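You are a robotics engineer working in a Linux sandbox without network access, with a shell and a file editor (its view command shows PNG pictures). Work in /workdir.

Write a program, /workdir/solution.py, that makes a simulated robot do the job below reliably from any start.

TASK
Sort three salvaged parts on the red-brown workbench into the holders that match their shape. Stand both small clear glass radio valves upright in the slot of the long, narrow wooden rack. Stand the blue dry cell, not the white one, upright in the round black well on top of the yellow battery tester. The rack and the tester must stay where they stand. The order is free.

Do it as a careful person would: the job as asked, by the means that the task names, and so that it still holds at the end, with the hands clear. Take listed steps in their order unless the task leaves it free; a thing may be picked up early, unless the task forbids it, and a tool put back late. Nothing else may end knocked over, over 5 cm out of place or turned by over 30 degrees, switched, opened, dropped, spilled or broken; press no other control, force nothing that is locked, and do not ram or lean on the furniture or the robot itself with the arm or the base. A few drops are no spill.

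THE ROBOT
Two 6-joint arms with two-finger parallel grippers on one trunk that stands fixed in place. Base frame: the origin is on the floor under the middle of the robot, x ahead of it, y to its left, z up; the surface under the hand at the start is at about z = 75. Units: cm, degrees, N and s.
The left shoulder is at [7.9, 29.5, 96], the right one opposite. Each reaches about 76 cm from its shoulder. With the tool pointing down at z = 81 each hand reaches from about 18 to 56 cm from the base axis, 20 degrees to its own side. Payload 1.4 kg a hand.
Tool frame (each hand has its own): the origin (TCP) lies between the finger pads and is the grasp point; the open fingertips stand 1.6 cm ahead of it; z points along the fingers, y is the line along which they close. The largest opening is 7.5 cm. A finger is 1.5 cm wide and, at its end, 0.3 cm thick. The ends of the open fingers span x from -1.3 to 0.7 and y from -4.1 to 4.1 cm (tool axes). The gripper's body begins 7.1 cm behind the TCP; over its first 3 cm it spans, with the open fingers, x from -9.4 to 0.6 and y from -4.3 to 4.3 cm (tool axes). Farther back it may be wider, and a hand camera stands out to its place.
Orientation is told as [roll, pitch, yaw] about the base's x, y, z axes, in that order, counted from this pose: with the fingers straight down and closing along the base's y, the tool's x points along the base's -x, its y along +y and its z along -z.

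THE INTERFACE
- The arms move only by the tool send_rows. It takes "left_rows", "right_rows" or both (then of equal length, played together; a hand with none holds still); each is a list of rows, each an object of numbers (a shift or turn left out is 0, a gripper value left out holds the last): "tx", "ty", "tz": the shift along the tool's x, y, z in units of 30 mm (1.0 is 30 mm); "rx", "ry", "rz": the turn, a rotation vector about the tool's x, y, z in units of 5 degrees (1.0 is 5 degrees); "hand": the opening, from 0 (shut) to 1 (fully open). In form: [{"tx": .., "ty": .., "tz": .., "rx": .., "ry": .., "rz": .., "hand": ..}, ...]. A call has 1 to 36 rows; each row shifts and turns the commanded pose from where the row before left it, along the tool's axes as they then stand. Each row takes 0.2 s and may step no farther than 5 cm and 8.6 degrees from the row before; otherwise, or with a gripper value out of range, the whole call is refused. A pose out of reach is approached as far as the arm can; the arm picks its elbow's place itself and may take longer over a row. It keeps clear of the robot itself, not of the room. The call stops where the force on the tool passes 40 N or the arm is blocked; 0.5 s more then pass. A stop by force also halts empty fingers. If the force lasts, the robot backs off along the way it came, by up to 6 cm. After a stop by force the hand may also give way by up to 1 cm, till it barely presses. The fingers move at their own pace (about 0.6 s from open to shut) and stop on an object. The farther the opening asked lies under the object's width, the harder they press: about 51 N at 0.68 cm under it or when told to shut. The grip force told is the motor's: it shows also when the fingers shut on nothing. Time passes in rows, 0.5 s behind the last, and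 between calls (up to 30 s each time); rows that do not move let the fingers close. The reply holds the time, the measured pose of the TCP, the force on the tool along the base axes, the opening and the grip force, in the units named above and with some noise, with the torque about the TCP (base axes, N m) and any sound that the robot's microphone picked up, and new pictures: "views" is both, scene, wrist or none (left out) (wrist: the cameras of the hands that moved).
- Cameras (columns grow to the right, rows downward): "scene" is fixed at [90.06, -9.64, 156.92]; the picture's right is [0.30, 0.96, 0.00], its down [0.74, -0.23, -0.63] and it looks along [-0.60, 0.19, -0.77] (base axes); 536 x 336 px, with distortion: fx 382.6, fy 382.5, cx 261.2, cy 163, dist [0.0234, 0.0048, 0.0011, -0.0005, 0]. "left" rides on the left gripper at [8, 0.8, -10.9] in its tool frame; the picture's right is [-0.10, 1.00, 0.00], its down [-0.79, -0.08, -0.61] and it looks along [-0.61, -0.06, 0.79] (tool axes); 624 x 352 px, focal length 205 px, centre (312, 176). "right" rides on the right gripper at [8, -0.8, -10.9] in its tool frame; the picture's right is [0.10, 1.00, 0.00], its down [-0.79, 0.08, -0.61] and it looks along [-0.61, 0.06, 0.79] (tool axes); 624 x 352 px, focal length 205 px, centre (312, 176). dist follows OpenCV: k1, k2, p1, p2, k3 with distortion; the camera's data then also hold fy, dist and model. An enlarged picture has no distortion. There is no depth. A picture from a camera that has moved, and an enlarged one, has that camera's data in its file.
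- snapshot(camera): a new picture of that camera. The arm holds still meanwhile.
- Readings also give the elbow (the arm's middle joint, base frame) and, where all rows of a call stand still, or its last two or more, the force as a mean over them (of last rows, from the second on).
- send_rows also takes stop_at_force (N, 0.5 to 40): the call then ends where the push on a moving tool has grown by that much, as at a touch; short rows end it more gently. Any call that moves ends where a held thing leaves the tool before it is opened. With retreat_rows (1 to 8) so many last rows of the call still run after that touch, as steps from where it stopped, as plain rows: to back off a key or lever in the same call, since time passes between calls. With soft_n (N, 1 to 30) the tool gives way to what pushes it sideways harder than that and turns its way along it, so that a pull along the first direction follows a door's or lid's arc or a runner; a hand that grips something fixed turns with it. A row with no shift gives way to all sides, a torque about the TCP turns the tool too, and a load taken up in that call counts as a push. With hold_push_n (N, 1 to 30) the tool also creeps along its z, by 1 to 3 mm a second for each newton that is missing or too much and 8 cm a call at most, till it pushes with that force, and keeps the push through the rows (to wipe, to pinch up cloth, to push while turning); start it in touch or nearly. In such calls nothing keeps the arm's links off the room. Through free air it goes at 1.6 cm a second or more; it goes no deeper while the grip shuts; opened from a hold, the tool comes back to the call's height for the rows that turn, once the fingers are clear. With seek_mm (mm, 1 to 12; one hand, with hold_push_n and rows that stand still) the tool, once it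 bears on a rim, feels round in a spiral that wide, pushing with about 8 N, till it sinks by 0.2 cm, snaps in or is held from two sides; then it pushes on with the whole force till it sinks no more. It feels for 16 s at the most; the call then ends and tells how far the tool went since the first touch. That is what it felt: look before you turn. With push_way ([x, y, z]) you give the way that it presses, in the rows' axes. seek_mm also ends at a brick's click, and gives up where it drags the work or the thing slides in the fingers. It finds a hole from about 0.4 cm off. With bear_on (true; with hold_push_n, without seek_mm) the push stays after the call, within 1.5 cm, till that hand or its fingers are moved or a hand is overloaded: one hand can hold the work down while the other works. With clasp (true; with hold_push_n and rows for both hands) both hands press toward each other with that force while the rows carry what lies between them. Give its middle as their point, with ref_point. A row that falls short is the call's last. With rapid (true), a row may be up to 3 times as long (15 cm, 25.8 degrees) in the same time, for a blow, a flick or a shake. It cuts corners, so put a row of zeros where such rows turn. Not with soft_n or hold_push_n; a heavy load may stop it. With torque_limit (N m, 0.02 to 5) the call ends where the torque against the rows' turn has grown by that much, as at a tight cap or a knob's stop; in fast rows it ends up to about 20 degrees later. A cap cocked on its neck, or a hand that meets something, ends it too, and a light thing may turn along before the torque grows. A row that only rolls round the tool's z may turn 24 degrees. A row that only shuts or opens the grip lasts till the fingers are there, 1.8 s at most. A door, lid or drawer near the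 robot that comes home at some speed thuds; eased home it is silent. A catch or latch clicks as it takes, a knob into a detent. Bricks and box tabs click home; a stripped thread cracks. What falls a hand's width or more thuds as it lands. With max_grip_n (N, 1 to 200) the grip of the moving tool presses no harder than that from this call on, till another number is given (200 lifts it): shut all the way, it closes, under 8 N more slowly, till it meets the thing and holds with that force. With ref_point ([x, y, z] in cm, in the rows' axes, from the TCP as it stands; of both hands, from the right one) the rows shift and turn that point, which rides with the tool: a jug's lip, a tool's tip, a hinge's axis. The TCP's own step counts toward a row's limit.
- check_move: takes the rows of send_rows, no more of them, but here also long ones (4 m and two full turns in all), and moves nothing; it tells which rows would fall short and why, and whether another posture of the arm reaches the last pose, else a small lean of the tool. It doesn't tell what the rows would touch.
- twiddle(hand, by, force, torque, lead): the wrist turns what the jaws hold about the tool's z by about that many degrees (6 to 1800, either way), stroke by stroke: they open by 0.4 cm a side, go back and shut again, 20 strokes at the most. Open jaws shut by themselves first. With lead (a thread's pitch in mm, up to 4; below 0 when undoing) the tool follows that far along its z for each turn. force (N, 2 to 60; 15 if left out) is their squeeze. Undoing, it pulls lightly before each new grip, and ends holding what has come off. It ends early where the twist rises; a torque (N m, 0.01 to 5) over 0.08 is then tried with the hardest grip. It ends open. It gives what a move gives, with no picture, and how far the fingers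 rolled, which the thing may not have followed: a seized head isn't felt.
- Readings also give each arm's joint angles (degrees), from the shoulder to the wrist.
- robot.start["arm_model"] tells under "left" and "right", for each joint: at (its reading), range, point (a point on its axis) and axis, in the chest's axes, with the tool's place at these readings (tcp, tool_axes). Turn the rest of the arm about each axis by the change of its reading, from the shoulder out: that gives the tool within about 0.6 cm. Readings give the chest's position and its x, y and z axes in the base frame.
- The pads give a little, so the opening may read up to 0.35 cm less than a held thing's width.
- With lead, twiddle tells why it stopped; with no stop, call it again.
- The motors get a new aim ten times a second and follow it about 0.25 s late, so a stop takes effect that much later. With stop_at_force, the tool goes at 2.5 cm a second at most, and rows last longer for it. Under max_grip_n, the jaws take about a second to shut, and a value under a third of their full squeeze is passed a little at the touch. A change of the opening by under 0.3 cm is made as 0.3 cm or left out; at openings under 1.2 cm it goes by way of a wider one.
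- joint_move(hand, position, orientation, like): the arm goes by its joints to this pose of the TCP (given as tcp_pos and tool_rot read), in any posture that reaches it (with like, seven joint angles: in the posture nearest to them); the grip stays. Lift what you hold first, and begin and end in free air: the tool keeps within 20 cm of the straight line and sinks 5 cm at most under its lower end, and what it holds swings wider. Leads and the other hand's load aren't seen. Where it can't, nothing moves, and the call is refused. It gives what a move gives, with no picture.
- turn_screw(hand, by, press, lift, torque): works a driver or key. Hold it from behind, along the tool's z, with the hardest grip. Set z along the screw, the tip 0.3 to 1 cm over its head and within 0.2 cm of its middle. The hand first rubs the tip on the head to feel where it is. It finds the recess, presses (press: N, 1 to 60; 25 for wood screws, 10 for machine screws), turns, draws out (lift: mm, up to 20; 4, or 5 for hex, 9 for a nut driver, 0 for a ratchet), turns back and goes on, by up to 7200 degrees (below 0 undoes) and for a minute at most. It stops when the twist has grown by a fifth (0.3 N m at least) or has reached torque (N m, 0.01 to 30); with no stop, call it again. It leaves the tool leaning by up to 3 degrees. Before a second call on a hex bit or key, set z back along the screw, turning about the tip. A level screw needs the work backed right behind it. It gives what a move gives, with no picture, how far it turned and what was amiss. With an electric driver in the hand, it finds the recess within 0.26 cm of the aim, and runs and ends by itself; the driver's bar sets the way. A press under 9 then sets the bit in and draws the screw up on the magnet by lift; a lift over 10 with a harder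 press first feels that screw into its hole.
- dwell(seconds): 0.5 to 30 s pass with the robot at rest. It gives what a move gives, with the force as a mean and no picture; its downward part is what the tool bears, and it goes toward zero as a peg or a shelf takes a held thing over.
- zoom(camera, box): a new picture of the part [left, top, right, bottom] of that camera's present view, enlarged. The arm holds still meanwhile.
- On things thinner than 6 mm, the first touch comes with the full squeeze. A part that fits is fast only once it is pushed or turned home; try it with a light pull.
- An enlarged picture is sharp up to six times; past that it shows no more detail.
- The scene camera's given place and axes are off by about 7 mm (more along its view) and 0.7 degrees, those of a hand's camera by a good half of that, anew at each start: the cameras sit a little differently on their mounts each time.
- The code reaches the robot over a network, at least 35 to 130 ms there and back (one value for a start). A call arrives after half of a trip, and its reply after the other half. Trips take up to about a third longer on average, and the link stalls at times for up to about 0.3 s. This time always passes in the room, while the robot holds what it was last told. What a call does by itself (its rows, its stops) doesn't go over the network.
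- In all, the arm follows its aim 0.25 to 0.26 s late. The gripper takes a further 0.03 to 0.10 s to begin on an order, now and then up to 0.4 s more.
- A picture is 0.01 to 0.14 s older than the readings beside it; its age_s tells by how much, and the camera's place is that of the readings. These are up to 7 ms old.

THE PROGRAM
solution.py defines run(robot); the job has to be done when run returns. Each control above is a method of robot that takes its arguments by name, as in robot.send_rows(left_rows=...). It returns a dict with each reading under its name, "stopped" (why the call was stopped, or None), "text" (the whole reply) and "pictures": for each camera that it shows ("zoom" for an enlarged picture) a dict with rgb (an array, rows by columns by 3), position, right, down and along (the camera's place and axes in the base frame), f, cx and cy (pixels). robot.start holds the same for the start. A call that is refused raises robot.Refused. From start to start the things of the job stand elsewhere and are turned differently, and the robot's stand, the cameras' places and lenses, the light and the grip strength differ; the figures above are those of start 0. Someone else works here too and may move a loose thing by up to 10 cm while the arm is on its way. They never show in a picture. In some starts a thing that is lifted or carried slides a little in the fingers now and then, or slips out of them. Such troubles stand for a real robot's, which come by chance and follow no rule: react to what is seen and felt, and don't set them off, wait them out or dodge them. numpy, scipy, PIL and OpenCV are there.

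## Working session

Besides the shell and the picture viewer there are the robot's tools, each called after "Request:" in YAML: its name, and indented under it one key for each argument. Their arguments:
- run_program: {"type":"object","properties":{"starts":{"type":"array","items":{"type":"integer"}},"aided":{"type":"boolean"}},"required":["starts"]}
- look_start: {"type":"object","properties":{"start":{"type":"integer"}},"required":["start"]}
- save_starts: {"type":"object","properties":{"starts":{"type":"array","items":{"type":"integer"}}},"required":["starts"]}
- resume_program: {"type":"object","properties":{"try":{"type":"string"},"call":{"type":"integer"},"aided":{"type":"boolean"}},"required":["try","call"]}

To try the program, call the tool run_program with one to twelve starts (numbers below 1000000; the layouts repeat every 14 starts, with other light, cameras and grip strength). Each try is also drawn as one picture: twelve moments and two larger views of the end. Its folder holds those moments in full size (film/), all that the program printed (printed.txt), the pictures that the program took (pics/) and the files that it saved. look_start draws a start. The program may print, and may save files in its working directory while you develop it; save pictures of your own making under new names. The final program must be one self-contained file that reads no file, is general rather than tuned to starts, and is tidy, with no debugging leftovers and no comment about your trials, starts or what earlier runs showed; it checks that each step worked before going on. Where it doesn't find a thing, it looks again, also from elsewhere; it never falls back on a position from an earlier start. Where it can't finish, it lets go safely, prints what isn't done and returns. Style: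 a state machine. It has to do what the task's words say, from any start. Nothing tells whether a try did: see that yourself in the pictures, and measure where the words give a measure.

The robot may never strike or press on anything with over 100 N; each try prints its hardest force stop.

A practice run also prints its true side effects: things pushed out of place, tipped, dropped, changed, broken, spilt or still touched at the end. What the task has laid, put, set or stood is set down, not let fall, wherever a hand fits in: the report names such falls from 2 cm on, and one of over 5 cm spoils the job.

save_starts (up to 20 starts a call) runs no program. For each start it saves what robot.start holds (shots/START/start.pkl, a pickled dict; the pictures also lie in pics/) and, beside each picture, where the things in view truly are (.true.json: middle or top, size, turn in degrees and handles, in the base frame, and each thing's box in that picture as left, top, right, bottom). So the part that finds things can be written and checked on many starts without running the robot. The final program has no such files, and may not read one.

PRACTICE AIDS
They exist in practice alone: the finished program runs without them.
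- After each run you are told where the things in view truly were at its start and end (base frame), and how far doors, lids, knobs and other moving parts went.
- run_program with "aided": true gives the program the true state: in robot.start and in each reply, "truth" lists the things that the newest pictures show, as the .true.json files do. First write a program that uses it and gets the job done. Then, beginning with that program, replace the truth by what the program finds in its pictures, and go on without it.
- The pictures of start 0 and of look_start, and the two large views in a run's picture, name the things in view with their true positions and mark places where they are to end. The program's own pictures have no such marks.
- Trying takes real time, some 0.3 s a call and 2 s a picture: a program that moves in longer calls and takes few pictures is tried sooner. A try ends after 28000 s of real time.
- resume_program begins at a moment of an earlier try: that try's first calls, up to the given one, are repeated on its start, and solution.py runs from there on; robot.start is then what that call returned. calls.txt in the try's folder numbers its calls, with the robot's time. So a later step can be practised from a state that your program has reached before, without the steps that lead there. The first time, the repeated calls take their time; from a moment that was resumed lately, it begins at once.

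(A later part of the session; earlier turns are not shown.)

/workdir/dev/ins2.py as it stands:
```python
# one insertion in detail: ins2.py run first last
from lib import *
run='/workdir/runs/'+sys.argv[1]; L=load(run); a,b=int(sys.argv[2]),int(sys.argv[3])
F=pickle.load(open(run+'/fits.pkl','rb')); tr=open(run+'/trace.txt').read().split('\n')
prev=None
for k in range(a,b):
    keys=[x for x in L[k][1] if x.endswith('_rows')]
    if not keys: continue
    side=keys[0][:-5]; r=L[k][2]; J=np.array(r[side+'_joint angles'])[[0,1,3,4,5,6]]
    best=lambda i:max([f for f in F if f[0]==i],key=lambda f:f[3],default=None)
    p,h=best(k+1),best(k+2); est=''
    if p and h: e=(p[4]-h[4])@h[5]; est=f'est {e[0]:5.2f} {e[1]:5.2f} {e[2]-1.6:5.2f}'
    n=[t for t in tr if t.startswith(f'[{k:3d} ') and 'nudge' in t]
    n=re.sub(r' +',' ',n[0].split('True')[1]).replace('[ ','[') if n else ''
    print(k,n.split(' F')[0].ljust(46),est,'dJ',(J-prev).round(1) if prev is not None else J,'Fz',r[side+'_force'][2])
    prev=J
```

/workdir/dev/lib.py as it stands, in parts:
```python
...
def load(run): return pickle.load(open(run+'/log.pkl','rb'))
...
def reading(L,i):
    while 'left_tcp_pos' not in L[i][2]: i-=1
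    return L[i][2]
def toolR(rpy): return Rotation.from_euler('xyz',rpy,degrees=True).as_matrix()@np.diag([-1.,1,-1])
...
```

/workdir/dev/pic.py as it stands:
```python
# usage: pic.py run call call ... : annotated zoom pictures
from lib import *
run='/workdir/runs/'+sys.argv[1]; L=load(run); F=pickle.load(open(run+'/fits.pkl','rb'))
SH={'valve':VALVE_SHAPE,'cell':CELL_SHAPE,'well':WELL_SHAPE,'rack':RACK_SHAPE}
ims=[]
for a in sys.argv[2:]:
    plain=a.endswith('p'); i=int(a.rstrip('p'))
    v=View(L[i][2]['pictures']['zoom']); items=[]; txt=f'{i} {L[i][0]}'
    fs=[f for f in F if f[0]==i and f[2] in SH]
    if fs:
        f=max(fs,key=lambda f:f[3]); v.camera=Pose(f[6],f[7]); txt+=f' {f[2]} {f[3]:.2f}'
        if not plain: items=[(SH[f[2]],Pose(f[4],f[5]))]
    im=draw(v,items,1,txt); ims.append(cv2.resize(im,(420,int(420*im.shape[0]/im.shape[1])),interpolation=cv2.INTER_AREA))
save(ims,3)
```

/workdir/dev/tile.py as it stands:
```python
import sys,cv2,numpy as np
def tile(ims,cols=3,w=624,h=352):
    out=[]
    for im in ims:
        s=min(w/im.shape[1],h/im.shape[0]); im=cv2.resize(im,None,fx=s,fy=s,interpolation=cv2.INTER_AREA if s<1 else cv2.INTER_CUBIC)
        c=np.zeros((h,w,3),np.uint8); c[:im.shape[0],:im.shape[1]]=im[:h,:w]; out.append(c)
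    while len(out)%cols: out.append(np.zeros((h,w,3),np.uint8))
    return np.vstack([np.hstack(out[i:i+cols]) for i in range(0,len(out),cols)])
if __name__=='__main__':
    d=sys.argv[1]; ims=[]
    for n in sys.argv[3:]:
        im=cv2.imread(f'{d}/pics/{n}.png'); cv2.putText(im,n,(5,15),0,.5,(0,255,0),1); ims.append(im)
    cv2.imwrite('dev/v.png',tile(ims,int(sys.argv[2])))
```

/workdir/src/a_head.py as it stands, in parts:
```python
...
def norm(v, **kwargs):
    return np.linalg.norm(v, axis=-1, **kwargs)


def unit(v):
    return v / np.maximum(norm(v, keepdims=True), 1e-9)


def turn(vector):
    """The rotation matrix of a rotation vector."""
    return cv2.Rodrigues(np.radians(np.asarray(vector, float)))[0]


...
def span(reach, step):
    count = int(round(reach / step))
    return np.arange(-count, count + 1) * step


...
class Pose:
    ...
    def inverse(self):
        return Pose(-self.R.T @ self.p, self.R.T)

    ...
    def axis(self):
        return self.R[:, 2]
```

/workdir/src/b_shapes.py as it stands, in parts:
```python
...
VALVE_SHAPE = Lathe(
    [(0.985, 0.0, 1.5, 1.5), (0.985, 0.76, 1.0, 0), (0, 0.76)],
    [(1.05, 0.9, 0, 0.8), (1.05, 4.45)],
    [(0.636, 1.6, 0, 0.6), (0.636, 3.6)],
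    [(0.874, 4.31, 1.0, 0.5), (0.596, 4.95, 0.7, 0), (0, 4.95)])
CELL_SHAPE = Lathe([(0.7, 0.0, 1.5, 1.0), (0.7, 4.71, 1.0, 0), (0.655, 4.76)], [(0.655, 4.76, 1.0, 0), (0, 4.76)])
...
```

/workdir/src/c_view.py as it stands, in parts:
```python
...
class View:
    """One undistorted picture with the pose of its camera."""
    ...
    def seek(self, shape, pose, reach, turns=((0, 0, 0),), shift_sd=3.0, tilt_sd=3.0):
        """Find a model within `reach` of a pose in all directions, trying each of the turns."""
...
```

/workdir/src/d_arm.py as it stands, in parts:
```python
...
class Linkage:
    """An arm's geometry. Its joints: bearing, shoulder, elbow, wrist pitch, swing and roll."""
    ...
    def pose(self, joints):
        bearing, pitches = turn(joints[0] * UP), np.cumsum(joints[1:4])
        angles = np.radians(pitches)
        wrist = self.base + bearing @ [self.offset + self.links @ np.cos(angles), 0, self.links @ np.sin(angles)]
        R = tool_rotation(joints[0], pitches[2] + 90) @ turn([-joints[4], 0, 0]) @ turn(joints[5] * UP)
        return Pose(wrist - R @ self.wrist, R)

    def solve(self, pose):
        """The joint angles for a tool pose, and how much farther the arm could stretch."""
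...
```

```bash
cd /workdir/dev; cat > t15.py <<'EOF'
from lib import *
run='/workdir/runs/'+sys.argv[1]; L=load(run); a,b=int(sys.argv[2]),int(sys.argv[3])
def P(r,side): return Pose(np.array(r[side+'_tcp_pos']),toolR(r[side+'_tool_rot']))
cmd=None
for k in range(a,b):
    keys=[x for x in L[k][1] if x.endswith('_rows')]
    if not keys: continue
    side=keys[0][:-5]; r=L[k][2]; lk=Linkage(L[0][2]['arm_model'][side],np.array(L[0][2]['chest position']))
    p0=P(reading(L,k-1),side); p=p0
    if cmd is None: cmd=p0
    for row in L[k][1][keys[0]]:
        st=Pose(3*np.array([row['tx'],row['ty'],row['tz']]),turn(5*np.array([row['rx'],row['ry'],row['rz']])))
        p=p@st; cmd=cmd@st
    j0=lk.solve(p0)[0]; p1=P(r,side)
    print(k,'ask',(lk.solve(p)[0]-j0).round(1),'got',(lk.solve(p1)[0]-j0).round(1),'sum',(lk.solve(cmd)[0]-lk.solve(p1)[0]).round(1),'F',r[side+'_force'])
EOF
python3 t15.py 013_start11 106 165; python3 t15.py 013_start11 205 222;  python3 t15.py 013_start9 290 325
```

```text
106 ask [-1.1 -8.9  3.   8.6  2.1  1.7] got [-1.2 -7.6  2.8  9.1  1.6  1.8] sum [ 0.1 -1.3  0.3 -0.4  0.5 -0.1] F [0.1, 1.0, 2.6]
109 ask [ 0.  -1.1 -0.1 -0.   0.6 -0. ] got [ 0.  -1.2 -0.5  0.5  0.5  0.3] sum [ 0.1 -1.2  0.6 -0.9  0.5 -0.4] F [-3.3, -0.6, 1.0]
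112 ask [-0.  -1.6 -0.   1.2  0.1 -0.6] got [-0.1 -1.4 -0.1  1.   0.4 -0.3] sum [ 0.2 -1.3  0.7 -0.7  0.2 -0.6] F [-1.2, -0.4, 2.1]
115 ask [-0.  -1.5 -0.2  1.5 -0.  -0.2] got [ 0.1 -1.4 -0.1  1.3 -0.1 -0.2] sum [ 0.1 -1.4  0.5 -0.5  0.3 -0.6] F [-2.2, -0.8, 2.1]
118 ask [-0.  -0.8 -0.3  1.1 -0.  -0. ] got [-0.1 -0.8 -0.   1.3  0.1 -0. ] sum [ 0.1 -1.4  0.2 -0.7  0.2 -0.7] F [-0.7, 0.2, 1.8]
121 ask [-0.4  0.  -0.  -1.   0.8 -0. ] got [-0.2 -0.  -0.   0.1  0.2  0. ] sum [-0.1 -1.3  0.3 -1.7  0.9 -0.7] F [-0.8, 0.7, 2.0]
124 ask [-0.3  0.  -0.  -0.5  0.8  0. ] got [-0.4 -0.  -0.   0.1  1.  -0.1] sum [-0.  -1.3  0.3 -2.3  0.6 -0.6] F [-0.1, 0.4, 0.8]
127 ask [-0.1  0.  -0.  -0.4  0.4  0. ] got [-0.1 -0.   0.1 -0.2  0.3 -0.2] sum [-0.  -1.3  0.2 -2.5  0.6 -0.5] F [-1.9, 0.2, 1.1]
130 ask [-0.1 -0.   0.  -0.4  0.2  0.5] got [-0.2  0.   0.  -0.1  0.5  0.2] sum [ 0.1 -1.3  0.2 -2.8  0.3 -0.2] F [-1.8, -0.5, 1.5]
133 ask [ 0.   0.  -0.  -0.4  0.1  0.1] got [ 0.  0. -0.  0. -0.  0.] sum [ 0.1 -1.3  0.2 -3.3  0.5 -0.1] F [0.4, 1.1, 2.6]
136 ask [ 0.   0.  -0.  -0.4  0.1  0.1] got [ 0.  0. -0.  0. -0.  0.] sum [ 0.1 -1.3  0.2 -3.7  0.5 -0.1] F [0.2, 0.7, 1.7]
139 ask [ 0.   0.  -0.  -0.4  0.1  0.1] got [ 0.  -0.   0.1 -0.3 -0.1  0.3] sum [ 0.1 -1.3  0.1 -3.8  0.7 -0.3] F [-2.0, -0.7, 1.7]
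142 ask [ 0.   0.  -0.  -0.4  0.1  0. ] got [ 0.   0.  -0.   0.   0.1 -0.1] sum [ 0.1 -1.4  0.1 -4.2  0.7 -0.2] F [1.8, 0.6, 2.7]
145 ask [ 0.   0.  -0.  -0.4  0.1  0. ] got [-0.  -0.   0.1 -0.2  0.  -0. ] sum [ 0.1 -1.3  0.  -4.4  0.8 -0.2] F [1.3, 0.1, 0.6]
148 ask [-0.  -0.   0.  -0.3  0.1 -0. ] got [ 0.   0.   0.  -0.1 -0.   0. ] sum [ 0.1 -1.3 -0.  -4.6  0.9 -0.2] F [0.5, 0.6, 1.5]
151 ask [-0.  -0.   0.  -0.3  0.1 -0. ] got [ 0.  0. -0. -0. -0.  0.] sum [ 0.1 -1.4  0.  -4.8  1.  -0.3] F [1.3, 0.7, 2.0]
154 ask [-0.  -0.   0.  -0.2  0.1  0. ] got [-0.1 -0.   0.1 -0.2  0.3 -0.2] sum [ 0.2 -1.3 -0.1 -4.9  0.8 -0.1] F [1.3, 1.0, 1.8]
157 ask [-0.  -0.   0.  -0.2  0.1  0. ] got [ 0.1  0.   0.1 -0.3 -0.1  0.2] sum [ 0.1 -1.4 -0.2 -4.8  1.  -0.2] F [1.1, -0.1, 1.4]
160 ask [ 1.  -0.5 -0.9  2.1 -2.2  0. ] got [ 0.7 -0.  -0.3  0.5 -1.5  0.2] sum [ 0.4 -1.7 -1.  -3.2  0.4 -0.3] F [2.4, -0.2, 3.6]
163 ask [ 0.   0.  -0.1 -0.   0.   0. ] got [-0.1  0.  -0.2  0.4  0.1 -0. ] sum [ 0.5 -1.7 -0.9 -3.6  0.3 -0.3] F [2.3, -0.1, 2.8]
205 ask [ 0.   0.  -0.1 -0.  -0.  -0.1] got [-0.   0.1 -0.4  0.4 -0.  -0.1] sum [ 0.  -0.1  0.3 -0.4 -0.  -0. ] F [3.5, 1.1, 3.7]
208 ask [ 0.3 -0.8 -0.   0.4 -0.7 -0.1] got [ 0.1 -0.  -0.2  0.5 -0.2 -0. ] sum [ 0.2 -0.9  0.5 -0.4 -0.6 -0.1] F [2.0, 0.3, 5.5]
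211 ask [ 0.2 -0.8  0.   0.4 -0.6 -0. ] got [ 0.2 -0.  -0.1  0.2 -0.5 -0.2] sum [ 0.3 -1.6  0.6 -0.2 -0.6  0.2] F [0.2, -1.4, 8.2]
214 ask [ 0.   1.1  0.4 -1.5 -0.   0. ] got [ 0.   0.1  0.  -0.1 -0.   0. ] sum [ 0.2 -0.6  1.  -1.6 -0.6  0.1] F [0.5, -0.4, 5.6]
215 ask [ 0.   1.2 -0.  -0.7 -0.1  0. ] got [ 0.1  0.2  0.6 -2.  -0.2  0. ] sum [ 0.2  0.4  0.4 -0.3 -0.6  0.1] F [1.8, -1.3, 1.5]
218 ask [-0.   0.6  0.  -0.7 -0.1 -0. ] got [ 0.1  0.1 -0.5 -3.1 -0.3 -0.1] sum [ 0.   0.8  0.8  2.1 -0.4  0.2] F [2.6, -0.7, 0.5]
221 ask [-0.   0.   0.   1.5 -0.3  0.7] got [ 0.1 -0.  -0.1  0.3 -0.4  0.3] sum [-0.1  0.8  1.   3.3 -0.3  0.6] F [2.7, 0.4, 1.2]
290 ask [ -1.8 -17.7  22.7  -2.7   1.2  -2.1] got [ -1.7 -17.   22.6  -3.3   1.3  -2.1] sum [-0.1 -0.7  0.1  0.6 -0.1  0. ] F [0.2, 0.6, 1.2]
293 ask [-0.5 -0.8 -0.6  1.   0.1 -0.2] got [-0.6 -0.8 -1.   1.6  0.2 -0.5] sum [-0.1 -0.7  0.5 -0.  -0.2  0.4] F [-3.7, 2.1, 0.5]
296 ask [-0.1 -1.  -0.4  1.2  0.2  0.4] got [-0.1 -1.2 -0.1  0.6  0.3  0.2] sum [-0.1 -0.5  0.2  0.5 -0.3  0.7] F [-2.4, 0.2, 0.3]
299 ask [-0.  -0.3 -0.5  1.2  0.   0.1] got [-0.1 -0.8  0.3  0.   0.   0. ] sum [-0.  -0.1 -0.6  1.7 -0.3  0.8] F [-6.8, 1.5, 0.3]
302 ask [ 0.  -0.   0.   0.3  0.1  0.2] got [ 0.   0.  -0.1  1.   0.   0. ] sum [-0.1 -0.1 -0.5  1.1 -0.2  0.9] F [-1.2, 1.1, 0.4]
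305 ask [-0.  -0.  -0.1 -0.   0.   0. ] got [0. 0. 0. 0. 0. 0.] sum [-0.1 -0.1 -0.6  1.1 -0.2  0.9] F [-1.1, 0.7, 1.5]
308 ask [-0.  -0.4 -0.5  1.   0.   0. ] got [ 0.  -0.3 -0.3  1.   0.  -0. ] sum [-0.1 -0.3 -0.9  1.  -0.3  1. ] F [1.5, -0.5, 1.9]
311 ask [ 0.8  0.  -0.  -0.9 -2.3 -0.5] got [ 0.5 -0.  -0.2  0.2 -1.8  0.1] sum [ 0.3 -0.3 -0.6 -0.2 -0.7  0.4] F [0.0, -0.4, 1.1]
314 ask [ 0.6 -0.   0.  -0.2 -1.2 -0.2] got [ 0.6  0.  -0.1 -0.1 -1.3 -0.3] sum [ 0.3 -0.3 -0.5 -0.4 -0.7  0.5] F [2.7, -1.0, 1.3]
317 ask [-0.  -0.6 -0.3  1.3  0.   0.6] got [ 0.2 -0.2  0.1  0.6 -0.5  0.4] sum [ 0.1 -0.6 -0.9  0.4 -0.2  0.7] F [-1.3, -0.1, 2.3]
320 ask [ 0.4  0.  -0.  -0.9 -1.1 -0.8] got [ 0.1  0.  -0.  -0.  -0.4 -0.3] sum [ 0.4 -0.6 -0.8 -0.5 -0.9  0.2] F [-0.6, -0.8, 1.3]
323 ask [ 0.3  0.  -0.  -0.2 -0.9 -0.5] got [ 0.4 -0.1  0.3 -0.5 -1.2 -0.3] sum [ 0.3 -0.5 -1.1 -0.2 -0.6  0. ] F [-4.2, 0.8, 2.6]
```

```bash
cd /workdir/dev; python3 ins2.py 013_start8 170 280 | cut -c1-120 | sed -n '3,40p'; python3 ins2.py 012_start7 184 256 | cut -c1-120 | sed -n '3,40p'
```

```text
176  [0.02 0.01 -1. ] got [-0.23 -0.11 -1.14]      est  0.34  0.08  1.15 dJ [ 0.   1.8  0.  -0.8 -0.1  0. ] Fz 0.9
179  [-0.3 -0.04 -0.82] got [-0.18 0. -0.57]       est  0.24  0.07  0.55 dJ [-0.1  0.8  0.1 -0.3 -0.3 -0.6] Fz 1.6
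182  [-0.23 -0.07 -0.01] got [-0.1 -0. -0.07]      est  0.21  0.05  0.46 dJ [ 0.   0.1  0.  -0.1  0.  -0.1] Fz 1.6
185  [-0.21 -0.05 -0.01] got [-0.3 -0.06 -0.24]    est -0.04 -0.01  0.15 dJ [ 0.   0.1  0.5 -0.1 -0.1 -0.3] Fz 1.4
188  [0.07 0.04 -0.55] got [0.01 0.05 -0.22]       est  0.07  0.01 -0.07 dJ [ 0.   0.5  0.1 -0.8 -0.1  0. ] Fz 3.9
191  [-0.04 0.02 -0.55] got [0.11 0.18 0.05]       est  0.07  0.01 -0.11 dJ [ 0.   0.3  0.  -0.8 -0.4 -0.2] Fz 5.6
194                                                 dJ [ 0.  -0.1 -0.1  0.3  0.   0. ] Fz 2.9
195  [-0.01 -0.01 0.6 ] got [-0.14 0.02 0.05]      est -0.45 -0.12  0.09 dJ [ 0.7 -0.4 -0.1  0.9  1.7  0.3] Fz -2.2
198  [0.63 0.17 0.09] got [0.17 0. 0.02]           est -0.36 -0.12  0.09 dJ [ 0.1  0.4  0.  -0.8  0.4  0.8] Fz 4.3
201  [0.48 0.16 0.11] got [0.71 0.17 0.25]         est  0.85  0.13  0.23 dJ [ 0.1  0.8  0.  -2.9  0.5  0.4] Fz 3.2
204  [-0.23 0.02 -0.01] got [-0.01 0.03 0.04]      est  0.26 -0.00  0.20 dJ [ 0.   0.1  0.  -0.2 -0.1 -0.1] Fz 4.1
207  [-0.27 0.01 -0.01] got [-0.05 -0.03 0.07]     est  0.28  0.00  0.20 dJ [ 0.   0.   0.3 -0.4  0.   0.1] Fz 3.6
210  [-0.27 0. -0.01] got [-0.06 0.06 0.03]        est  0.47  0.05  0.24 dJ [ 0.   0.   0.4 -0.8  0.1  0.3] Fz 1.9
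213  [-0.27 -0. -0.01] got [-0.06 0.04 0.06]       est  0.25  0.01  0.20 dJ [ 0.1  0.   0.3 -0.5  0.   0. ] Fz 2.0
216  [-0.27 -0.01 -0.01] got [-0.09 -0.01 0.01]    est  0.99  0.16  0.15 dJ [ 0.   0.   0.5 -1.  -0.1 -0.3] Fz 3.0
219  [-0.25 -0.01 -0.01] got [-0.09 -0. 0.03]      est  0.97  0.16  0.15 dJ [ 0.   0.   0.6 -1.1  0.   0.1] Fz 3.3
222  [-0.24 -0.01 -0.01] got [-0.13 -0.03 0. ]     est  0.15 -0.01  0.17 dJ [ 0.   0.   0.9 -1.6  0.1 -0.3] Fz 2.4
225  [-0.17 0.01 -0.01] got [-0.11 -0.02 0.01]     est  0.73  0.11  0.22 dJ [ 0.1  0.   0.7 -1.3  0.   0. ] Fz 2.6
228  [-0.11 0.03 -0. ] got [-0.08 0.01 0.01]       est  0.27  0.01  0.19 dJ [ 0.   0.   0.3 -0.6  0.1  0. ] Fz 1.7
231  [-0.05 0.07 -0.55] got [-0.05 0.01 -0.03]     est  0.26  0.01  0.19 dJ [ 0.2  0.1  0.3 -0.6  0.3 -0.2] Fz 4.8
234  [-0.05 0.07 -0.55] got [0.07 0.09 -0. ]       est  0.31  0.03  0.19 dJ [ 0.1  0.4  0.1 -0.9  0.   0. ] Fz 8.9
237                                                 dJ [-0.1 -0.2 -0.1  0.3  0.  -0.1] Fz 3.3
238  [-0.01 -0.02 0.6 ] got [-0.18 -0.08 0.02]     est  0.60  0.08  0.20 dJ [ 0.1 -0.4 -0.1  1.2  0.2 -0.3] Fz 0.4
241  [-0.56 -0.08 0.02] got [-1.13 -0.17 -0.64]    est -0.71 -0.14  0.06 dJ [ 0.1 -0.7  0.   3.6  0.1  0.1] Fz -0.2
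244  [0.34 0.05 0.18] got [-0. 0.03 -0.05]         est -0.72 -0.15  0.14 dJ [ 0.1 -0.1 -1.8  3.7  0.3  0.2] Fz -1.2
247  [0.35 0.06 0.1 ] got [-0.07 0.07 -0.01]       est -0.49 -0.06  0.09 dJ [ 0.   0.  -1.7  3.3  0.   0.7] Fz -0.8
250  [0.28 0.01 0.12] got [-0.08 -0. 0.04]         est -0.84 -0.14  0.18 dJ [ 0.   0.  -0.7  1.4  0.   0. ] Fz -0.8
253  [0.32 0.02 0.1 ] got [-0.05 -0.02 0.05]       est -0.47 -0.02  0.11 dJ [-0.1  0.  -0.5  0.8  0.   0.1] Fz -0.1
256  [0.41 0. 0.07] got [0.04 -0.01 0.11]          est -0.54 -0.05  0.12 dJ [ 0.1  0.  -0.1  0.1  0.2  0. ] Fz 0.0
259  [0.35 0. 0.08] got [0.14 0.02 0.21]           est -0.52 -0.06  0.27 dJ [-0.1  0.  -0.6  0.5 -0.1 -0.2] Fz 0.5
262  [0.15 -0.02 0.01] got [-0.03 -0.01 0.05]      est -0.15 -0.07 -0.13 dJ [ 0.2  0.  -0.1  0.1  0.5  0. ] Fz -1.2
265  [0.1 0.04 0.01] got [-0.05 0.01 0.05]         est  0.31  0.05 -0.16 dJ [ 0.   0.  -0.1  0.1  0.   0.2] Fz -0.7
268  [0.11 0.03 0.01] got [-0.02 -0.01 0.09]       est  0.02 -0.01 -0.13 dJ [-0.1  0.  -0.3  0.4 -0.1  0.1] Fz -0.4
271  [0.1 0.04 -0.54] got [-0.03 0.04 -1.1 ]       est -0.33 -0.09 -0.84 dJ [ 0.1  2.  -0.5 -0.5  0.1  0. ] Fz 1.4
274  [0.02 0.04 -0.55] got [-0.03 0. -0.2 ]        est -0.31 -0.09 -0.91 dJ [ 0.   0.4 -0.4  0.3  0.   0. ] Fz 4.4
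277  [-0.03 0.04 -0.55] got [0.2 0.05 -0.05]       est -0.04 -0.05 -0.97 dJ [ 0.   0.5 -0.4 -0.3  0.  -0.1] Fz 5.9
190  [-0.18 0.04 -1.01] got [-0.26 -0.07 -0.96]    est  0.00 -0.13  1.01 dJ [-0.2  0.8  1.2 -1.8 -0.2  0. ] Fz 1.9
193  [0.02 0.12 -0.66] got [-0.17 0.04 -0.63]      est -0.15 -0.06  0.37 dJ [ 0.   0.5  1.1 -1.7 -0.5 -0.3] Fz 1.3
196  [0.16 0.07 0. ] got [0.03 -0.04 -0.09]        est -0.09 -0.06  0.26 dJ [ 0.   0.1  0.  -0.2  0.   0.1] Fz 1.4
199  [0.1 0.06 0. ] got [-0.04 -0.02 -0.02]        est -0.10 -0.06  0.26 dJ [0. 0. 0. 0. 0. 0.] Fz 1.3
202  [0.1 0.06 0. ] got [0.21 0.08 -0.02]          est  0.19  0.02  0.19 dJ [ 0.1  0.1  0.3 -1.   0.   0. ] Fz 0.9
205  [-0.16 -0.01 -0. ] got [-0. -0.06 -0.07]      est  0.18  0.01  0.18 dJ [-0.1  0.   0.2 -0.4  0.   0. ] Fz 2.2
208  [-0.18 -0.01 0.01] got [-0.08 -0. -0. ]       est  0.19  0.01  0.18 dJ [0. 0. 0. 0. 0. 0.] Fz 2.7
211  [-0.19 -0.01 0.01] got [-0.07 -0.04 -0.01]    est  0.19  0.01  0.18 dJ [-0.1  0.   0.   0.1 -0.2  0. ] Fz 1.8
214  [-0.19 -0.01 0.01] got [-0.11 -0.01 -0.01]    est  0.15  0.01  0.18 dJ [ 0.   0.   0.   0.1 -0.1 -0.2] Fz 1.5
217  [-0.14 -0.01 0.01] got [-0.05 -0.03 0.01]     est  0.14  0.01  0.18 dJ [0. 0. 0. 0. 0. 0.] Fz 1.9
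220  [-0.14 -0. 0.01] got [-0.07 0.05 0.03]        est  0.14  0.01  0.18 dJ [0.1 0.  0.  0.  0.1 0.4] Fz 1.4
223  [-0.14 -0.01 0.01] got [-0.56 -0.13 -0.16]    est -0.20  0.01 -0.03 dJ [-0.1  0.  -0.1  1.2 -0.4  0. ] Fz 0.7
226  [0.27 0.02 0.19] got [-0.02 0.05 0. ]         est -0.19  0.01 -0.04 dJ [ 0.1  0.1  0.  -0.1  0.1 -0.1] Fz 1.6
229  [0.18 -0.01 0.24] got [0.04 -0.02 -0.04]      est  0.01  0.11 -0.16 dJ [ 0.   0.   0.2 -0.4  0.   0. ] Fz 1.2
232  [0.07 -0.04 0.33] got [-0.02 -0.1 0.29]       est -0.23 -0.05  0.12 dJ [-0.1 -0.4  0.   0.2  0.  -0.3] Fz -1.6
235  [0.19 0.03 0.1 ] got [0.16 0.01 0.31]         est -0.05 -0.00  0.41 dJ [ 0.  -0.4  0.1 -0.4  0.   0. ] Fz -0.8
238  [0.04 -0.01 -0.55] got [-0.04 -0.02 -0.38]    est -0.06  0.05  0.04 dJ [-0.1 -0.2  1.6 -2.3 -0.2  0. ] Fz -0.5
241  [0.08 -0.05 -0.55] got [0.06 0.02 -0.48]      est  0.02  0.05 -0.44 dJ [ 0.1 -0.1  2.1 -3.4  0.   0. ] Fz -0.8
244  [0. -0.06 -0.55] got [-0.04 -0.04 -0.5 ]      est  0.02  0.04 -0.93 dJ [-0.1  0.   1.9 -3.   0.   0. ] Fz -0.4
247  [0.01 -0.05 -0.55] got [0.04 -0.01 -0.44]     est  0.06  0.05 -1.35 dJ [ 0.   0.   1.9 -3.   0.1  0. ] Fz -0.7
250  [-0.05 -0.05 -0.35] got [0.02 0. -0.05]       est  0.12  0.06 -1.38 dJ [ 0.  -0.1  0.6 -1.   0.   0. ] Fz 2.0
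253  [-0.11 -0.07 -0.35] got [-0.02 -0.01 -0.03]   est  0.20  0.08 -1.37 dJ [ 0.  -0.5  1.3 -2.   0.   0. ] Fz 2.4
```

```bash
cd /workdir/dev; python3 ins.py -v 013_start8 | awk '$1>=176 && $1<=280' | cut -c1-90 | awk 'NR<12||NR%3==0'; grep '^\[1\(8[6-9]\|9.\) \|^\[20[0-3] ' ../runs/013_start8/trace.txt | grep 'cell\|held' | cut -c1-110; python3 pic.py 013_start8 183 184 186 187 189 190 193p 196 202 && echo ok
```

```text
    176 0.00 0.8 t15 [ 53.5 -20.3  78. ] -135.0 [5.0, -55.8, 7.9]
    179 0.10 0.2 t15 [ 53.5 -20.3  78. ] -135.0 [4.3, -55.3, 9.0]
    182 0.10 0.1 t15 [ 53.5 -20.3  78. ] -135.0 [4.3, -55.2, 9.0]
    185 0.32 -0.2 t14 [ 53.5 -20.3  78. ] -135.0 [3.9, -54.8, 9.6]
    188 0.30 -0.4 t14 [ 53.5 -20.3  78. ] -135.0 [4.0, -55.0, 9.6]
    191 0.30 -0.4 t15 [ 53.7 -20.2  78.1] -135.0 [4.1, -55.5, 10.0]
    194 0.40 -0.4 t14 [ 53.6 -20.3  78. ] -135.0 [4.1, -55.3, 10.0]
    195 0.40 -0.4 t14 [ 53.6 -20.3  78. ] -135.0 [2.8, -54.9, 10.2]
    198 0.20 -0.3 t15 [ 53.6 -20.2  78. ] -135.0 [3.6, -55.4, 8.8]
    201 0.41 -0.1 t16 [ 53.7 -20.2  78. ] -136.0 [3.9, -57.4, 8.1]
    204 0.51 -0.1 t16 [ 53.7 -20.2  78. ] -136.0 [3.9, -57.5, 8.2]
    207 0.51 -0.1 t17 [ 53.7 -20.2  78. ] -136.0 [4.0, -57.7, 8.1]
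    216 0.41 -0.1 t18 [ 53.7 -20.2  78. ] -136.0 [4.2, -58.7, 7.9]
    225 0.20 -0.2 t19 [ 53.7 -20.2  78. ] -136.0 [3.9, -60.5, 8.3]
    234 0.32 -0.2 t20 [ 53.7 -20.2  78. ] -136.0 [3.2, -61.5, 9.0]
    241 0.81 -0.8 t18 [ 53.6 -20.2  78. ] -135.0 [2.1, -57.8, 10.0]
    250 0.61 -0.8 t13 [ 53.5 -20.2  78. ] -134.0 [2.8, -53.8, 8.7]
    259 0.40 -0.5 t13 [ 53.5 -20.2  78. ] -135.0 [2.6, -53.5, 8.8]
    268 0.40 -0.4 t13 [ 53.6 -20.2  78. ] -135.0 [2.5, -53.4, 8.5]
    277 0.10 -1.6 t7 [ 53.6 -20.1  78. ] -135.0 [2.3, -52.4, 8.7]
[186   216]        fit cell 0.71 [ 53.6  -20.05  80.59] d [ 0.02  0.   -0.01] tilt 13.88
[186   216]        seek cell 0.72 [ 53.6  -20.05  80.57] d [ 0.02  0.   -0.02] tilt 12.35
[186   216]     held [ 2.12 -0.02  2.88] sunk (np.float64(-0.40483235813585444),) open 1.32
[189   218]        fit cell 0.69 [ 53.65 -20.02  80.35] d [ 0. -0. -0.] tilt 14.10
[189   218]     held [ 2.12 -0.03  2.88] sunk (np.float64(0.4303786152955497),) open 1.32
[192   219]        fit cell 0.68 [ 53.81 -19.86  80.39] d [-0.01 -0.    0.01] tilt 14.54
[192   219]     held [ 2.11 -0.03  2.87] sunk (np.float64(0.6701117516068082),) open 1.32
[196   222]        fit cell 0.64 [ 53.62 -19.82  80.43] d [-0.03 -0.01 -0.02] tilt 13.97
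[196   222]        seek cell 0.74 [ 53.2  -19.93  80.53] d [-0.45 -0.11  0.08] tilt 3.41
[196   222]     held [ 2.32 -0.03  2.44] sunk (np.float64(-0.46982803783144494),) open 1.32
[199   224]        fit cell 0.72 [ 53.39 -19.91  80.5 ] d [-0.02 -0.   -0.02] tilt 4.12
[199   224]        seek cell 0.69 [ 53.23 -19.96  80.43] d [-0.18 -0.05 -0.09] tilt 5.51
[199   224]     held [ 2.34 -0.03  2.43] sunk (np.float64(-0.14999999999999997),) open 1.32
[202   226]        fit cell 0.66 [ 54.13 -19.74  80.65] d [-0.    0.02 -0.07] tilt 6.15
[202   226]        seek cell 0.68 [ 54.55 -19.64  80.67] d [ 0.42  0.12 -0.05] tilt 14.86
[202   226]     held [ 2.4  -0.02  2.47] sunk (np.float64(-0.14999999999999997),) open 1.32
ok
```

View /workdir/dev/v.png

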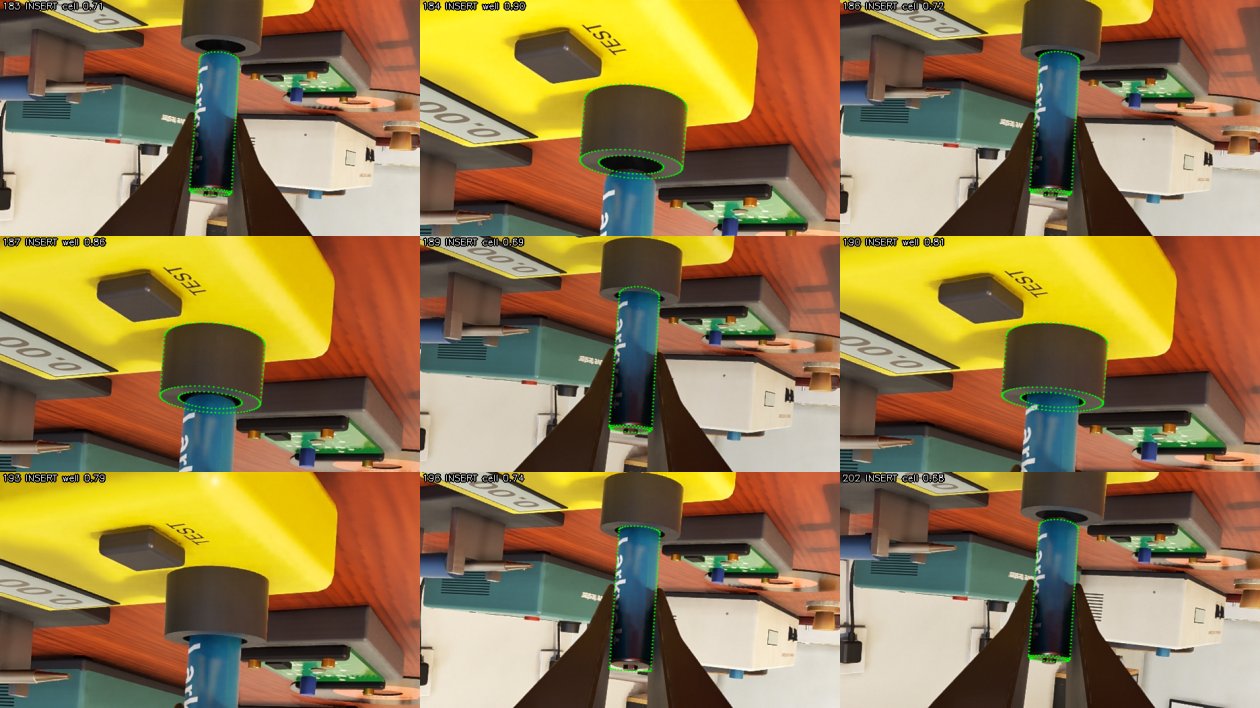

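```bash
cd /workdir/dev; awk -F'[][]' '{split($2,a," "); if (a[1]>=146 && a[1]<=178) print}' ../runs/013_start8/trace.txt | cut -c1-140; python3 - <<'EOF'
from lib import *
L=load('/workdir/runs/013_start8')
for i in range(155,178):
    r=reading(L,i); c=[t for t in L[i][2].get('truth',[]) if t['name']=='dry cell' and t['centre'][1]>-30]
    if c: print(i,c[0]['centre'],c[0]['tilt'],r['right_tool_rot'],r['right_tcp_pos'])
EOF
```

```text
[151   165]        fit cell 0.79 [50.92 -3.6  75.16] d [0.04 0.04 0.11] tilt 0.66
[151   165] == PLAN
[151   165]   things [('rack', [60.6, -1.4, 75.0]), ("tester's well", [53.2, -20.1, 78.0]), ('blue cell', [50.9, -3.6, 75.0]), ('valve', [58
[151   165]   plan 9.01 right blue cell [50.92 -3.6  75.  ] -> tester's well [ 53.19 -20.12  78.  ] lean 40.00
[151   165] == APPROACH
[153   177]    travel right True [45.03 -1.73 88.  ] err [-0.09 -0.53  0.34]
[153   177]    calib True [ 0.55  0.4  -0.43  0.02 -0.   -0.06]
[154   177]        seek cell 0.79 [51.16 -2.27 75.99] d [0.24 1.34 0.99] tilt 4.37
[154   177] == GRASP
[155   182]    travel right True [50.89 -2.77 83.47] err [0.36 0.5  0.69]
[156   182]        seek cell 0.81 [51.2  -2.55 75.76] d [ 0.04 -0.29 -0.23] tilt 4.62
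[157   184]    nudge True [-0.49 -0.81 -0.08] got [-0.7  -0.82 -0.41] F [4.2 3.6 1.2]
[158   184]        seek cell 0.84 [51.17 -2.62 75.89] d [-0.03 -0.07  0.13] tilt 5.65
[159   186]    nudge True [ 0.09  0.22 -2.19] got [ 0.17  0.15 -1.8 ] F [-0.5  0.9  1.2]
[160   186]        seek cell 0.82 [51.1  -2.71 75.77] d [-0.07 -0.09 -0.11] tilt 5.04
[161   188]    nudge True [ 0.07  0.06 -2.2 ] got [ 0.07  0.04 -2.24] F [-1.2 -0.6  1.3]
[162   188]        seek cell 0.73 [51.06 -2.82 75.67] d [-0.04 -0.12 -0.1 ] tilt 4.38
[163   191]    grip (0,) 1.32
[163   191] == CARRY
[164   193]    nudge True [0. 0. 1.] got [ 0.   -0.01  1.02] F [-4.1 -2.1  0.1]
[165   195]    travel right True [50.71 -3.04 88.65] err [-0.15 -0.02 -1.3 ]
[166   195]        fit cell 0.28 [50.58 -3.13 83.24] d [-0.07 -0.13 -0.1 ] tilt 1.48
[166   195]        seek cell 0.53 [50.75 -3.3  83.58] d [ 0.1  -0.3   0.24] tilt 13.54
[166   195]     held [2.13 0.05 3.11] sunk () open 1.32
[167   203]    travel right True [ 49.89 -20.81  88.65] err [0.   0.22 0.38]
[168   203]        fit cell 0.37 [ 50.27 -20.44  85.29] d [-0.01  0.01  0.01] tilt 11.69
[168   203]        seek cell 0.71 [ 49.59 -20.68  85.59] d [-0.7  -0.23  0.31] tilt 15.18
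[168   203]     held [ 2.48 -0.03  2.4 ] sunk () open 1.32
[169   203]        seek well 0.88 [ 54.17 -19.88  78.71] d [0.98 0.24 0.71] tilt 3.59
[169   203] == INSERT
[170   208]    travel right True [ 53.37 -20.28  86.19] err [0.08 0.11 1.  ]
[171   208]        fit cell 0.65 [ 54.2  -19.93  83.83] d [ 0.01 -0.    0.01] tilt 3.15
[171   208]        seek cell 0.69 [ 54.78 -19.79  83.87] d [0.59 0.14 0.06] tilt 16.21
[171   208]     held [ 2.47 -0.04  2.4 ] sunk (0.0,) open 1.32
[172   208]        fit well 0.91 [ 53.82 -19.78  78.84] d [-0.36  0.1   0.13] tilt 3.79
[172   208]        seek well 0.91 [ 53.81 -19.78  78.84] d [-0.37  0.1   0.13] tilt 3.81
[173   210]    nudge True [-0.56 -0.05 -1.03] got [-0.65 -0.09 -1.07] F [-0.3 -0.6  0.7]
[174   210]        fit cell 0.68 [ 53.63 -19.98  82.72] d [ 0.02  0.01 -0.  ] tilt 2.74
[174   210]        seek cell 0.69 [ 54.19 -19.85  82.77] d [0.58 0.14 0.04] tilt 15.38
[174   210]     held [ 2.46 -0.03  2.42] sunk (np.float64(-2.3169140812688824),) open 1.32
[175   210]        fit well 0.91 [ 53.78 -19.83  78.83] d [-0.04 -0.04 -0.01] tilt 3.76
[175   210]        seek well 0.91 [ 53.77 -19.83  78.83] d [-0.05 -0.04 -0.01] tilt 3.74
[176   212]    nudge True [ 0.02  0.01 -1.  ] got [-0.23 -0.11 -1.14] F [-1.   0.3  0.9]
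[177   212]        fit cell 0.64 [ 53.44 -20.09  81.56] d [-0.03 -0.01  0.01] tilt 2.30
[177   212]        seek cell 0.69 [ 53.97 -19.97  81.59] d [0.51 0.12 0.05] tilt 15.18
[177   212]     held [ 2.13 -0.02  2.83] sunk (np.float64(-1.2479812064307991),) open 1.32
[178   212]        fit well 0.91 [ 53.75 -19.91  78.83] d [-0.03 -0.08  0.  ] tilt 3.69
[178   212]        seek well 0.92 [ 53.75 -19.91  78.83] d [-0.03 -0.08  0.  ] tilt 3.68
155 [51.1, -3.8, 77.4] 0 [0.9, -41.1, -18.5] [51.25, -2.27, 84.16]
156 [51.1, -3.8, 77.4] 0 [0.9, -41.1, -18.5] [51.25, -2.27, 84.16]
157 [51.1, -3.8, 77.4] 0 [-2.5, -40.1, -16.4] [50.57, -3.08, 83.75]
158 [51.1, -3.8, 77.4] 0 [-2.5, -40.1, -16.4] [50.57, -3.08, 83.75]
159 [51.1, -3.8, 77.4] 0 [-2.1, -40.0, -16.8] [50.76, -2.98, 81.93]
160 [51.1, -3.8, 77.4] 0 [-2.1, -40.0, -16.8] [50.76, -2.98, 81.93]
161 [51.1, -3.8, 77.4] 0 [-0.5, -39.3, -18.0] [50.83, -2.95, 79.67]
162 [51.1, -3.8, 77.4] 0 [-0.5, -39.3, -18.0] [50.83, -2.95, 79.67]
163 [51.0, -3.9, 77.5] 5 [-0.8, -39.0, -17.9] [50.71, -3.03, 79.3]
164 [51.0, -4.0, 78.5] 6 [-2.2, -38.2, -17.1] [50.71, -3.04, 80.32]
165 [50.8, -4.1, 85.5] 8 [-3.7, -37.3, -15.9] [50.56, -3.06, 87.35]
166 [50.8, -4.1, 85.5] 8 [-3.7, -37.3, -15.9] [50.56, -3.06, 87.35]
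167 [50.1, -20.7, 87.1] 2 [0.3, -39.9, 11.1] [49.89, -20.59, 89.03]
168 [50.1, -20.7, 87.1] 2 [0.3, -39.9, 11.1] [49.89, -20.59, 89.03]
169 [50.1, -20.7, 87.1] 2 [0.3, -39.9, 11.1] [49.89, -20.59, 89.03]
170 [54.2, -20.1, 85.2] 17 [4.6, -57.6, 8.3] [53.45, -20.17, 87.19]
171 [54.2, -20.1, 85.2] 17 [4.6, -57.6, 8.3] [53.45, -20.17, 87.19]
172 [54.2, -20.1, 85.2] 17 [4.6, -57.6, 8.3] [53.45, -20.17, 87.19]
173 [53.7, -20.2, 84.2] 16 [5.0, -56.8, 7.8] [52.93, -20.28, 86.13]
174 [53.7, -20.2, 84.2] 16 [5.0, -56.8, 7.8] [52.93, -20.28, 86.13]
175 [53.7, -20.2, 84.2] 16 [5.0, -56.8, 7.8] [52.93, -20.28, 86.13]
176 [53.5, -20.3, 83.0] 15 [5.0, -55.8, 7.9] [52.82, -20.35, 84.97]
177 [53.5, -20.3, 83.0] 15 [5.0, -55.8, 7.9] [52.82, -20.35, 84.97]
```

```bash
cd /workdir/dev; cat > t16.py <<'EOF'
# held-part pictures: score profile over tilt about the closing axis
from lib import *
def P(r,side): return Pose(np.array(r[side+'_tcp_pos']),toolR(r[side+'_tool_rot']))
SH={'valve':VALVE_SHAPE,'cell':CELL_SHAPE}
data=[]
for run in sorted(glob.glob('/workdir/runs/01[123]_*'),key=lambda s:int(s.split('start')[1])):
    L=load(run); F=pickle.load(open(run+'/fits.pkl','rb'))
    for i in range(1,len(L)):
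        if L[i][0]=='CARRY' and L[i-1][0]=='GRASP':
            side=[k for k in L[i][1] if k.endswith('_rows')][0][:-5]
            pre=[f for f in F if f[0]==i-2][-1]; tool=P(reading(L,i-2),side); held=tool.inverse()@Pose(pre[4],pre[5])
            mount=tool.inverse()@Pose(pre[6],pre[7])
            ks=sorted({f[0] for f in F if i<f[0]<i+16 and f[2]==pre[2] and L[f[0]][0] in('CARRY','INSERT')})[:5]
            names=('dry cell',) if pre[2]=='cell' else ('preamp valve','output valve')
            tru=[]
            for k in [i-2]+ks:
                t=P(reading(L,k),side); c=min([x for x in L[k][2]['truth'] if x['name'] in names],key=lambda x:norm(x['centre']-t.p),default=None)
                tru.append((c['tilt'],t.inverse()(c['centre'])) if c else (-1,np.zeros(3)))
            data.append(dict(run=os.path.basename(run),kind=pre[2],held=held,mount=mount,open=reading(L,i)[side+'_grip_width'],pics=[L[k][2]['pictures']['zoom'] for k in ks],ks=ks,tru=tru,tools=[P(reading(L,k),side) for k in ks],pre=L[i-2][2]['pictures']['zoom']))
pickle.dump([{k:((v.p,v.R) if isinstance(v,Pose) else [(t.p,t.R) for t in v] if k=='tools' else v) for k,v in d.items()} for d in data],open('held.pkl','wb'))
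EOF
python3 t16.py; cat > t17.py <<'EOF'
from lib import *
SH={'valve':VALVE_SHAPE,'cell':CELL_SHAPE}
for d in pickle.load(open('held.pkl','rb')):
    held=Pose(*d['held']); a=held.axis.copy(); s=np.degrees(np.arcsin(a[1])); b=unit(a*[1,0,1])
    held=Pose(held.p,turn(unit(np.cross(a,b))*abs(s))@held.R); held.p[1]=0
    out=[]
    for pic in d['pics'][:2]:
        v=View(pic); v.camera=Pose(*d['mount']); sc=[]
        for t in span(15,5):
            R=turn([0,t,0]); m=v.seek(SH[d['kind']],Pose(R@held.p,R@held.R),1.4,shift_sd=1,tilt_sd=[1.5,.1,1.5]); sc.append(m)
        best=max(sc,key=lambda m:m.score)
        out.append(' '.join(f'{100*m.score:2.0f}' for m in sc)+f' d={(sc[3].pose.p-held.p)[[0,2]].round(1)}')
    print(d['run'][9:].rjust(2),d['kind'][0],f'side{s:3.0f}',' | '.join(o.ljust(35) for o in out),[t[0] for t in d['tru'][1:3]])
EOF
python3 t17.py | sort -k2,2 -s
```

```text
 0 c side -2 49 51 62 74 69 64 61 d=[-0.  -0.1]  | 50 53 63 72 68 62 57 d=[-0.  -0.1]  [2, 2]
 1 c side  1 54 54 65 74 71 66 65 d=[-0. -0.]    | 47 54 62 68 63 64 60 d=[ 0. -0.]    [1, 3]
 2 c side -3 51 59 63 75 75 68 63 d=[-0.1 -0.1]  | 41 44 56 72 68 63 55 d=[-0.1  0. ]  [3, 3]
 3 c side -1 53 54 59 71 67 61 58 d=[ 0.2 -0.1]  | 50 50 61 71 64 63 63 d=[ 0.3 -0.1]  [1, 1]
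 4 c side -3 47 53 63 70 68 65 64 d=[-0.  0.]    | 45 52 62 74 65 60 55 d=[-0. -0.]    [4, 3]
 5 c side -1 56 64 71 78 77 70 73 d=[-0.  0.]    | 53 57 67 75 70 67 71 d=[ 0. -0.]    [1, 2]
 6 c side -4 46 47 55 67 64 57 57 d=[ 0.1 -0.1]  | 47 55 62 71 67 58 52 d=[ 0.1 -0.1]  [4, 4]
 7 c side  0 48 48 56 71 67 60 56 d=[-0.1 -0.1]  | 46 49 56 71 68 64 62 d=[-0.1 -0.1]  [1, 3]
 8 c side -5 56 58 67 72 71 72 71 d=[-0.3 -0.3]  | 46 56 66 71 68 73 72 d=[-0.3 -0.3]  [8, 2]
 9 c side -0 50 59 68 72 74 69 66 d=[ 0.1 -0. ]  | 55 63 65 69 72 66 65 d=[ 0.2 -0.1]  [4, 1]
 9 c side -0 52 59 66 75 74 72 67 d=[-0.  -0.1]  | 55 61 64 72 72 70 67 d=[-0.  -0.1]  [4, 1]
 9 c side  0 53 58 62 71 74 72 66 d=[-0.2  0. ]  | 52 55 64 77 78 74 69 d=[-0.2  0. ]  [2, 3]
10 c side -2 53 53 64 77 72 67 62 d=[-0.1 -0.1]  | 46 56 65 74 68 63 61 d=[-0.  -0.1]  [3, 3]
11 c side -3 50 53 64 69 81 80 76 d=[-0.2 -0. ]  | 53 63 69 71 76 76 74 d=[-0.  -0.4]  [3, 4]
11 c side -4 56 55 65 68 78 80 75 d=[ 0. -0.]    | 53 59 66 63 72 75 71 d=[ 0.1 -0.3]  [4, 3]
12 c side -2 53 51 61 71 66 61 60 d=[0.4 0.6]    | 48 45 57 67 65 57 61 d=[0.4 0.7]    [2, 2]
13 c side  0 49 51 59 69 67 63 63 d=[-0.3 -0.2]  | 55 52 62 75 71 66 64 d=[-0.3 -0.2]  [1, 3]
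 0 v side -2 48 50 59 66 62 57 47 d=[ 0.  -0.2]  | 43 49 60 67 58 55 47 d=[ 0.  -0.1]  [1, 2]
 0 v side -1 47 53 62 69 66 56 50 d=[-0.1 -0.1]  | 44 55 61 70 63 54 48 d=[-0.1 -0.1]  [1, 1]
 1 v side  0 49 51 61 68 67 58 53 d=[-0.2 -0.1]  | 52 48 58 65 62 55 51 d=[-0.2 -0. ]  [1, 2]
 1 v side  1 50 54 61 69 63 58 52 d=[-0.1 -0.1]  | 47 52 61 70 64 55 49 d=[-0.1 -0.1]  [1, 3]
 2 v side -4 49 51 62 73 62 59 52 d=[ 0.2 -0.2]  | 51 52 62 75 66 61 53 d=[ 0.1 -0.2]  [2, 2]
 2 v side  4 49 54 61 68 65 57 53 d=[-0.2  0. ]  | 49 55 62 66 65 59 53 d=[-0.2  0. ]  [5, 4]
 3 v side  2 45 49 56 65 57 52 46 d=[-0.1 -0.1]  | 45 55 62 71 64 58 50 d=[-0.  -0.1]  [0, 2]
 3 v side  1 46 56 64 73 65 60 56 d=[-0.2 -0. ]  | 47 55 64 70 64 58 53 d=[-0.2 -0. ]  [1, 2]
 4 v side -3 47 53 64 72 64 55 51 d=[-0.  -0.1]  | 43 53 63 68 64 56 48 d=[-0.  -0.1]  [1, 2]
 4 v side -3 50 58 66 69 62 54 53 d=[-0.1 -0.1]  | 50 59 65 72 66 58 51 d=[-0.1 -0.1]  [3, 3]
 5 v side -1 42 51 62 69 70 61 52 d=[-0.1 -0.1]  | 47 55 63 70 70 62 54 d=[-0.1 -0.2]  [0, 2]
 5 v side -1 53 61 67 74 68 61 57 d=[ 0.  -0.1]  | 52 62 64 74 69 62 55 d=[ 0. -0.]    [0, 2]
 6 v side -4 46 52 54 73 62 56 50 d=[-0.  -0.2]  | 44 50 54 73 62 55 49 d=[-0.  -0.2]  [5, 5]
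 6 v side  2 49 57 67 70 64 57 51 d=[-0.2 -0. ]  | 49 59 62 72 68 59 54 d=[-0.2 -0.1]  [1, 2]
 7 v side -1 44 45 53 57 58 54 46 d=[-0.4 -0.2]  | 43 48 54 67 64 58 48 d=[-0.4 -0.1]  [1, 2]
 7 v side  0 41 47 55 64 58 55 48 d=[ 0.  -0.1]  | 42 47 55 63 60 54 48 d=[ 0.1 -0.1]  [1, 2]
 8 v side -2 47 52 62 72 62 57 51 d=[-0. -0.]    | 42 50 60 73 60 54 47 d=[-0. -0.]    [4, 4]
 8 v side  0 48 53 61 70 63 54 52 d=[-0.  -0.1]  | 50 50 55 61 57 56 58 d=[-0.  -0.1]  [1, 2]
 9 v side  0 47 49 58 76 64 57 53 d=[ 0.  -0.1]  | 41 46 57 72 60 52 46 d=[ 0.  -0.1]  [1, 2]
 9 v side  1 48 50 55 72 64 60 54 d=[-0.1 -0.2]  | 42 43 51 68 56 52 47 d=[-0.1 -0.2]  [1, 2]
10 v side -3 42 45 56 66 64 59 52 d=[ 0.2 -0.2]  | 42 46 53 68 61 55 48 d=[ 0.2 -0.2]  [5, 4]
10 v side  1 53 55 59 70 66 60 54 d=[-0.1 -0. ]  | 54 54 61 68 65 62 59 d=[-0.1 -0. ]  [0, 3]
11 v side -0 49 60 65 75 67 59 50 d=[ 0.1 -0.1]  | 49 59 64 73 67 60 55 d=[ 0.1 -0.1]  [1, 3]
11 v side -3 50 58 61 72 65 56 52 d=[ 0.  -0.1]  | 47 58 61 69 67 59 53 d=[ 0.  -0.1]  [4, 4]
12 v side -3 42 47 60 71 64 57 50 d=[ 0.2 -0.2]  | 50 48 60 73 65 56 51 d=[ 0.2 -0.2]  [5, 5]
12 v side -4 43 51 59 66 61 56 52 d=[0. 0.]      | 46 57 62 71 66 59 54 d=[ 0.1 -0.1]  [4, 4]
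13 v side  2 39 44 55 68 62 58 53 d=[-0. -0.]    | 42 44 54 66 61 57 53 d=[-0. -0.]    [2, 3]
13 v side -2 51 59 60 70 63 56 51 d=[ 0.1 -0.1]  | 51 60 57 69 63 55 53 d=[ 0.1 -0.1]  [4, 3]
```

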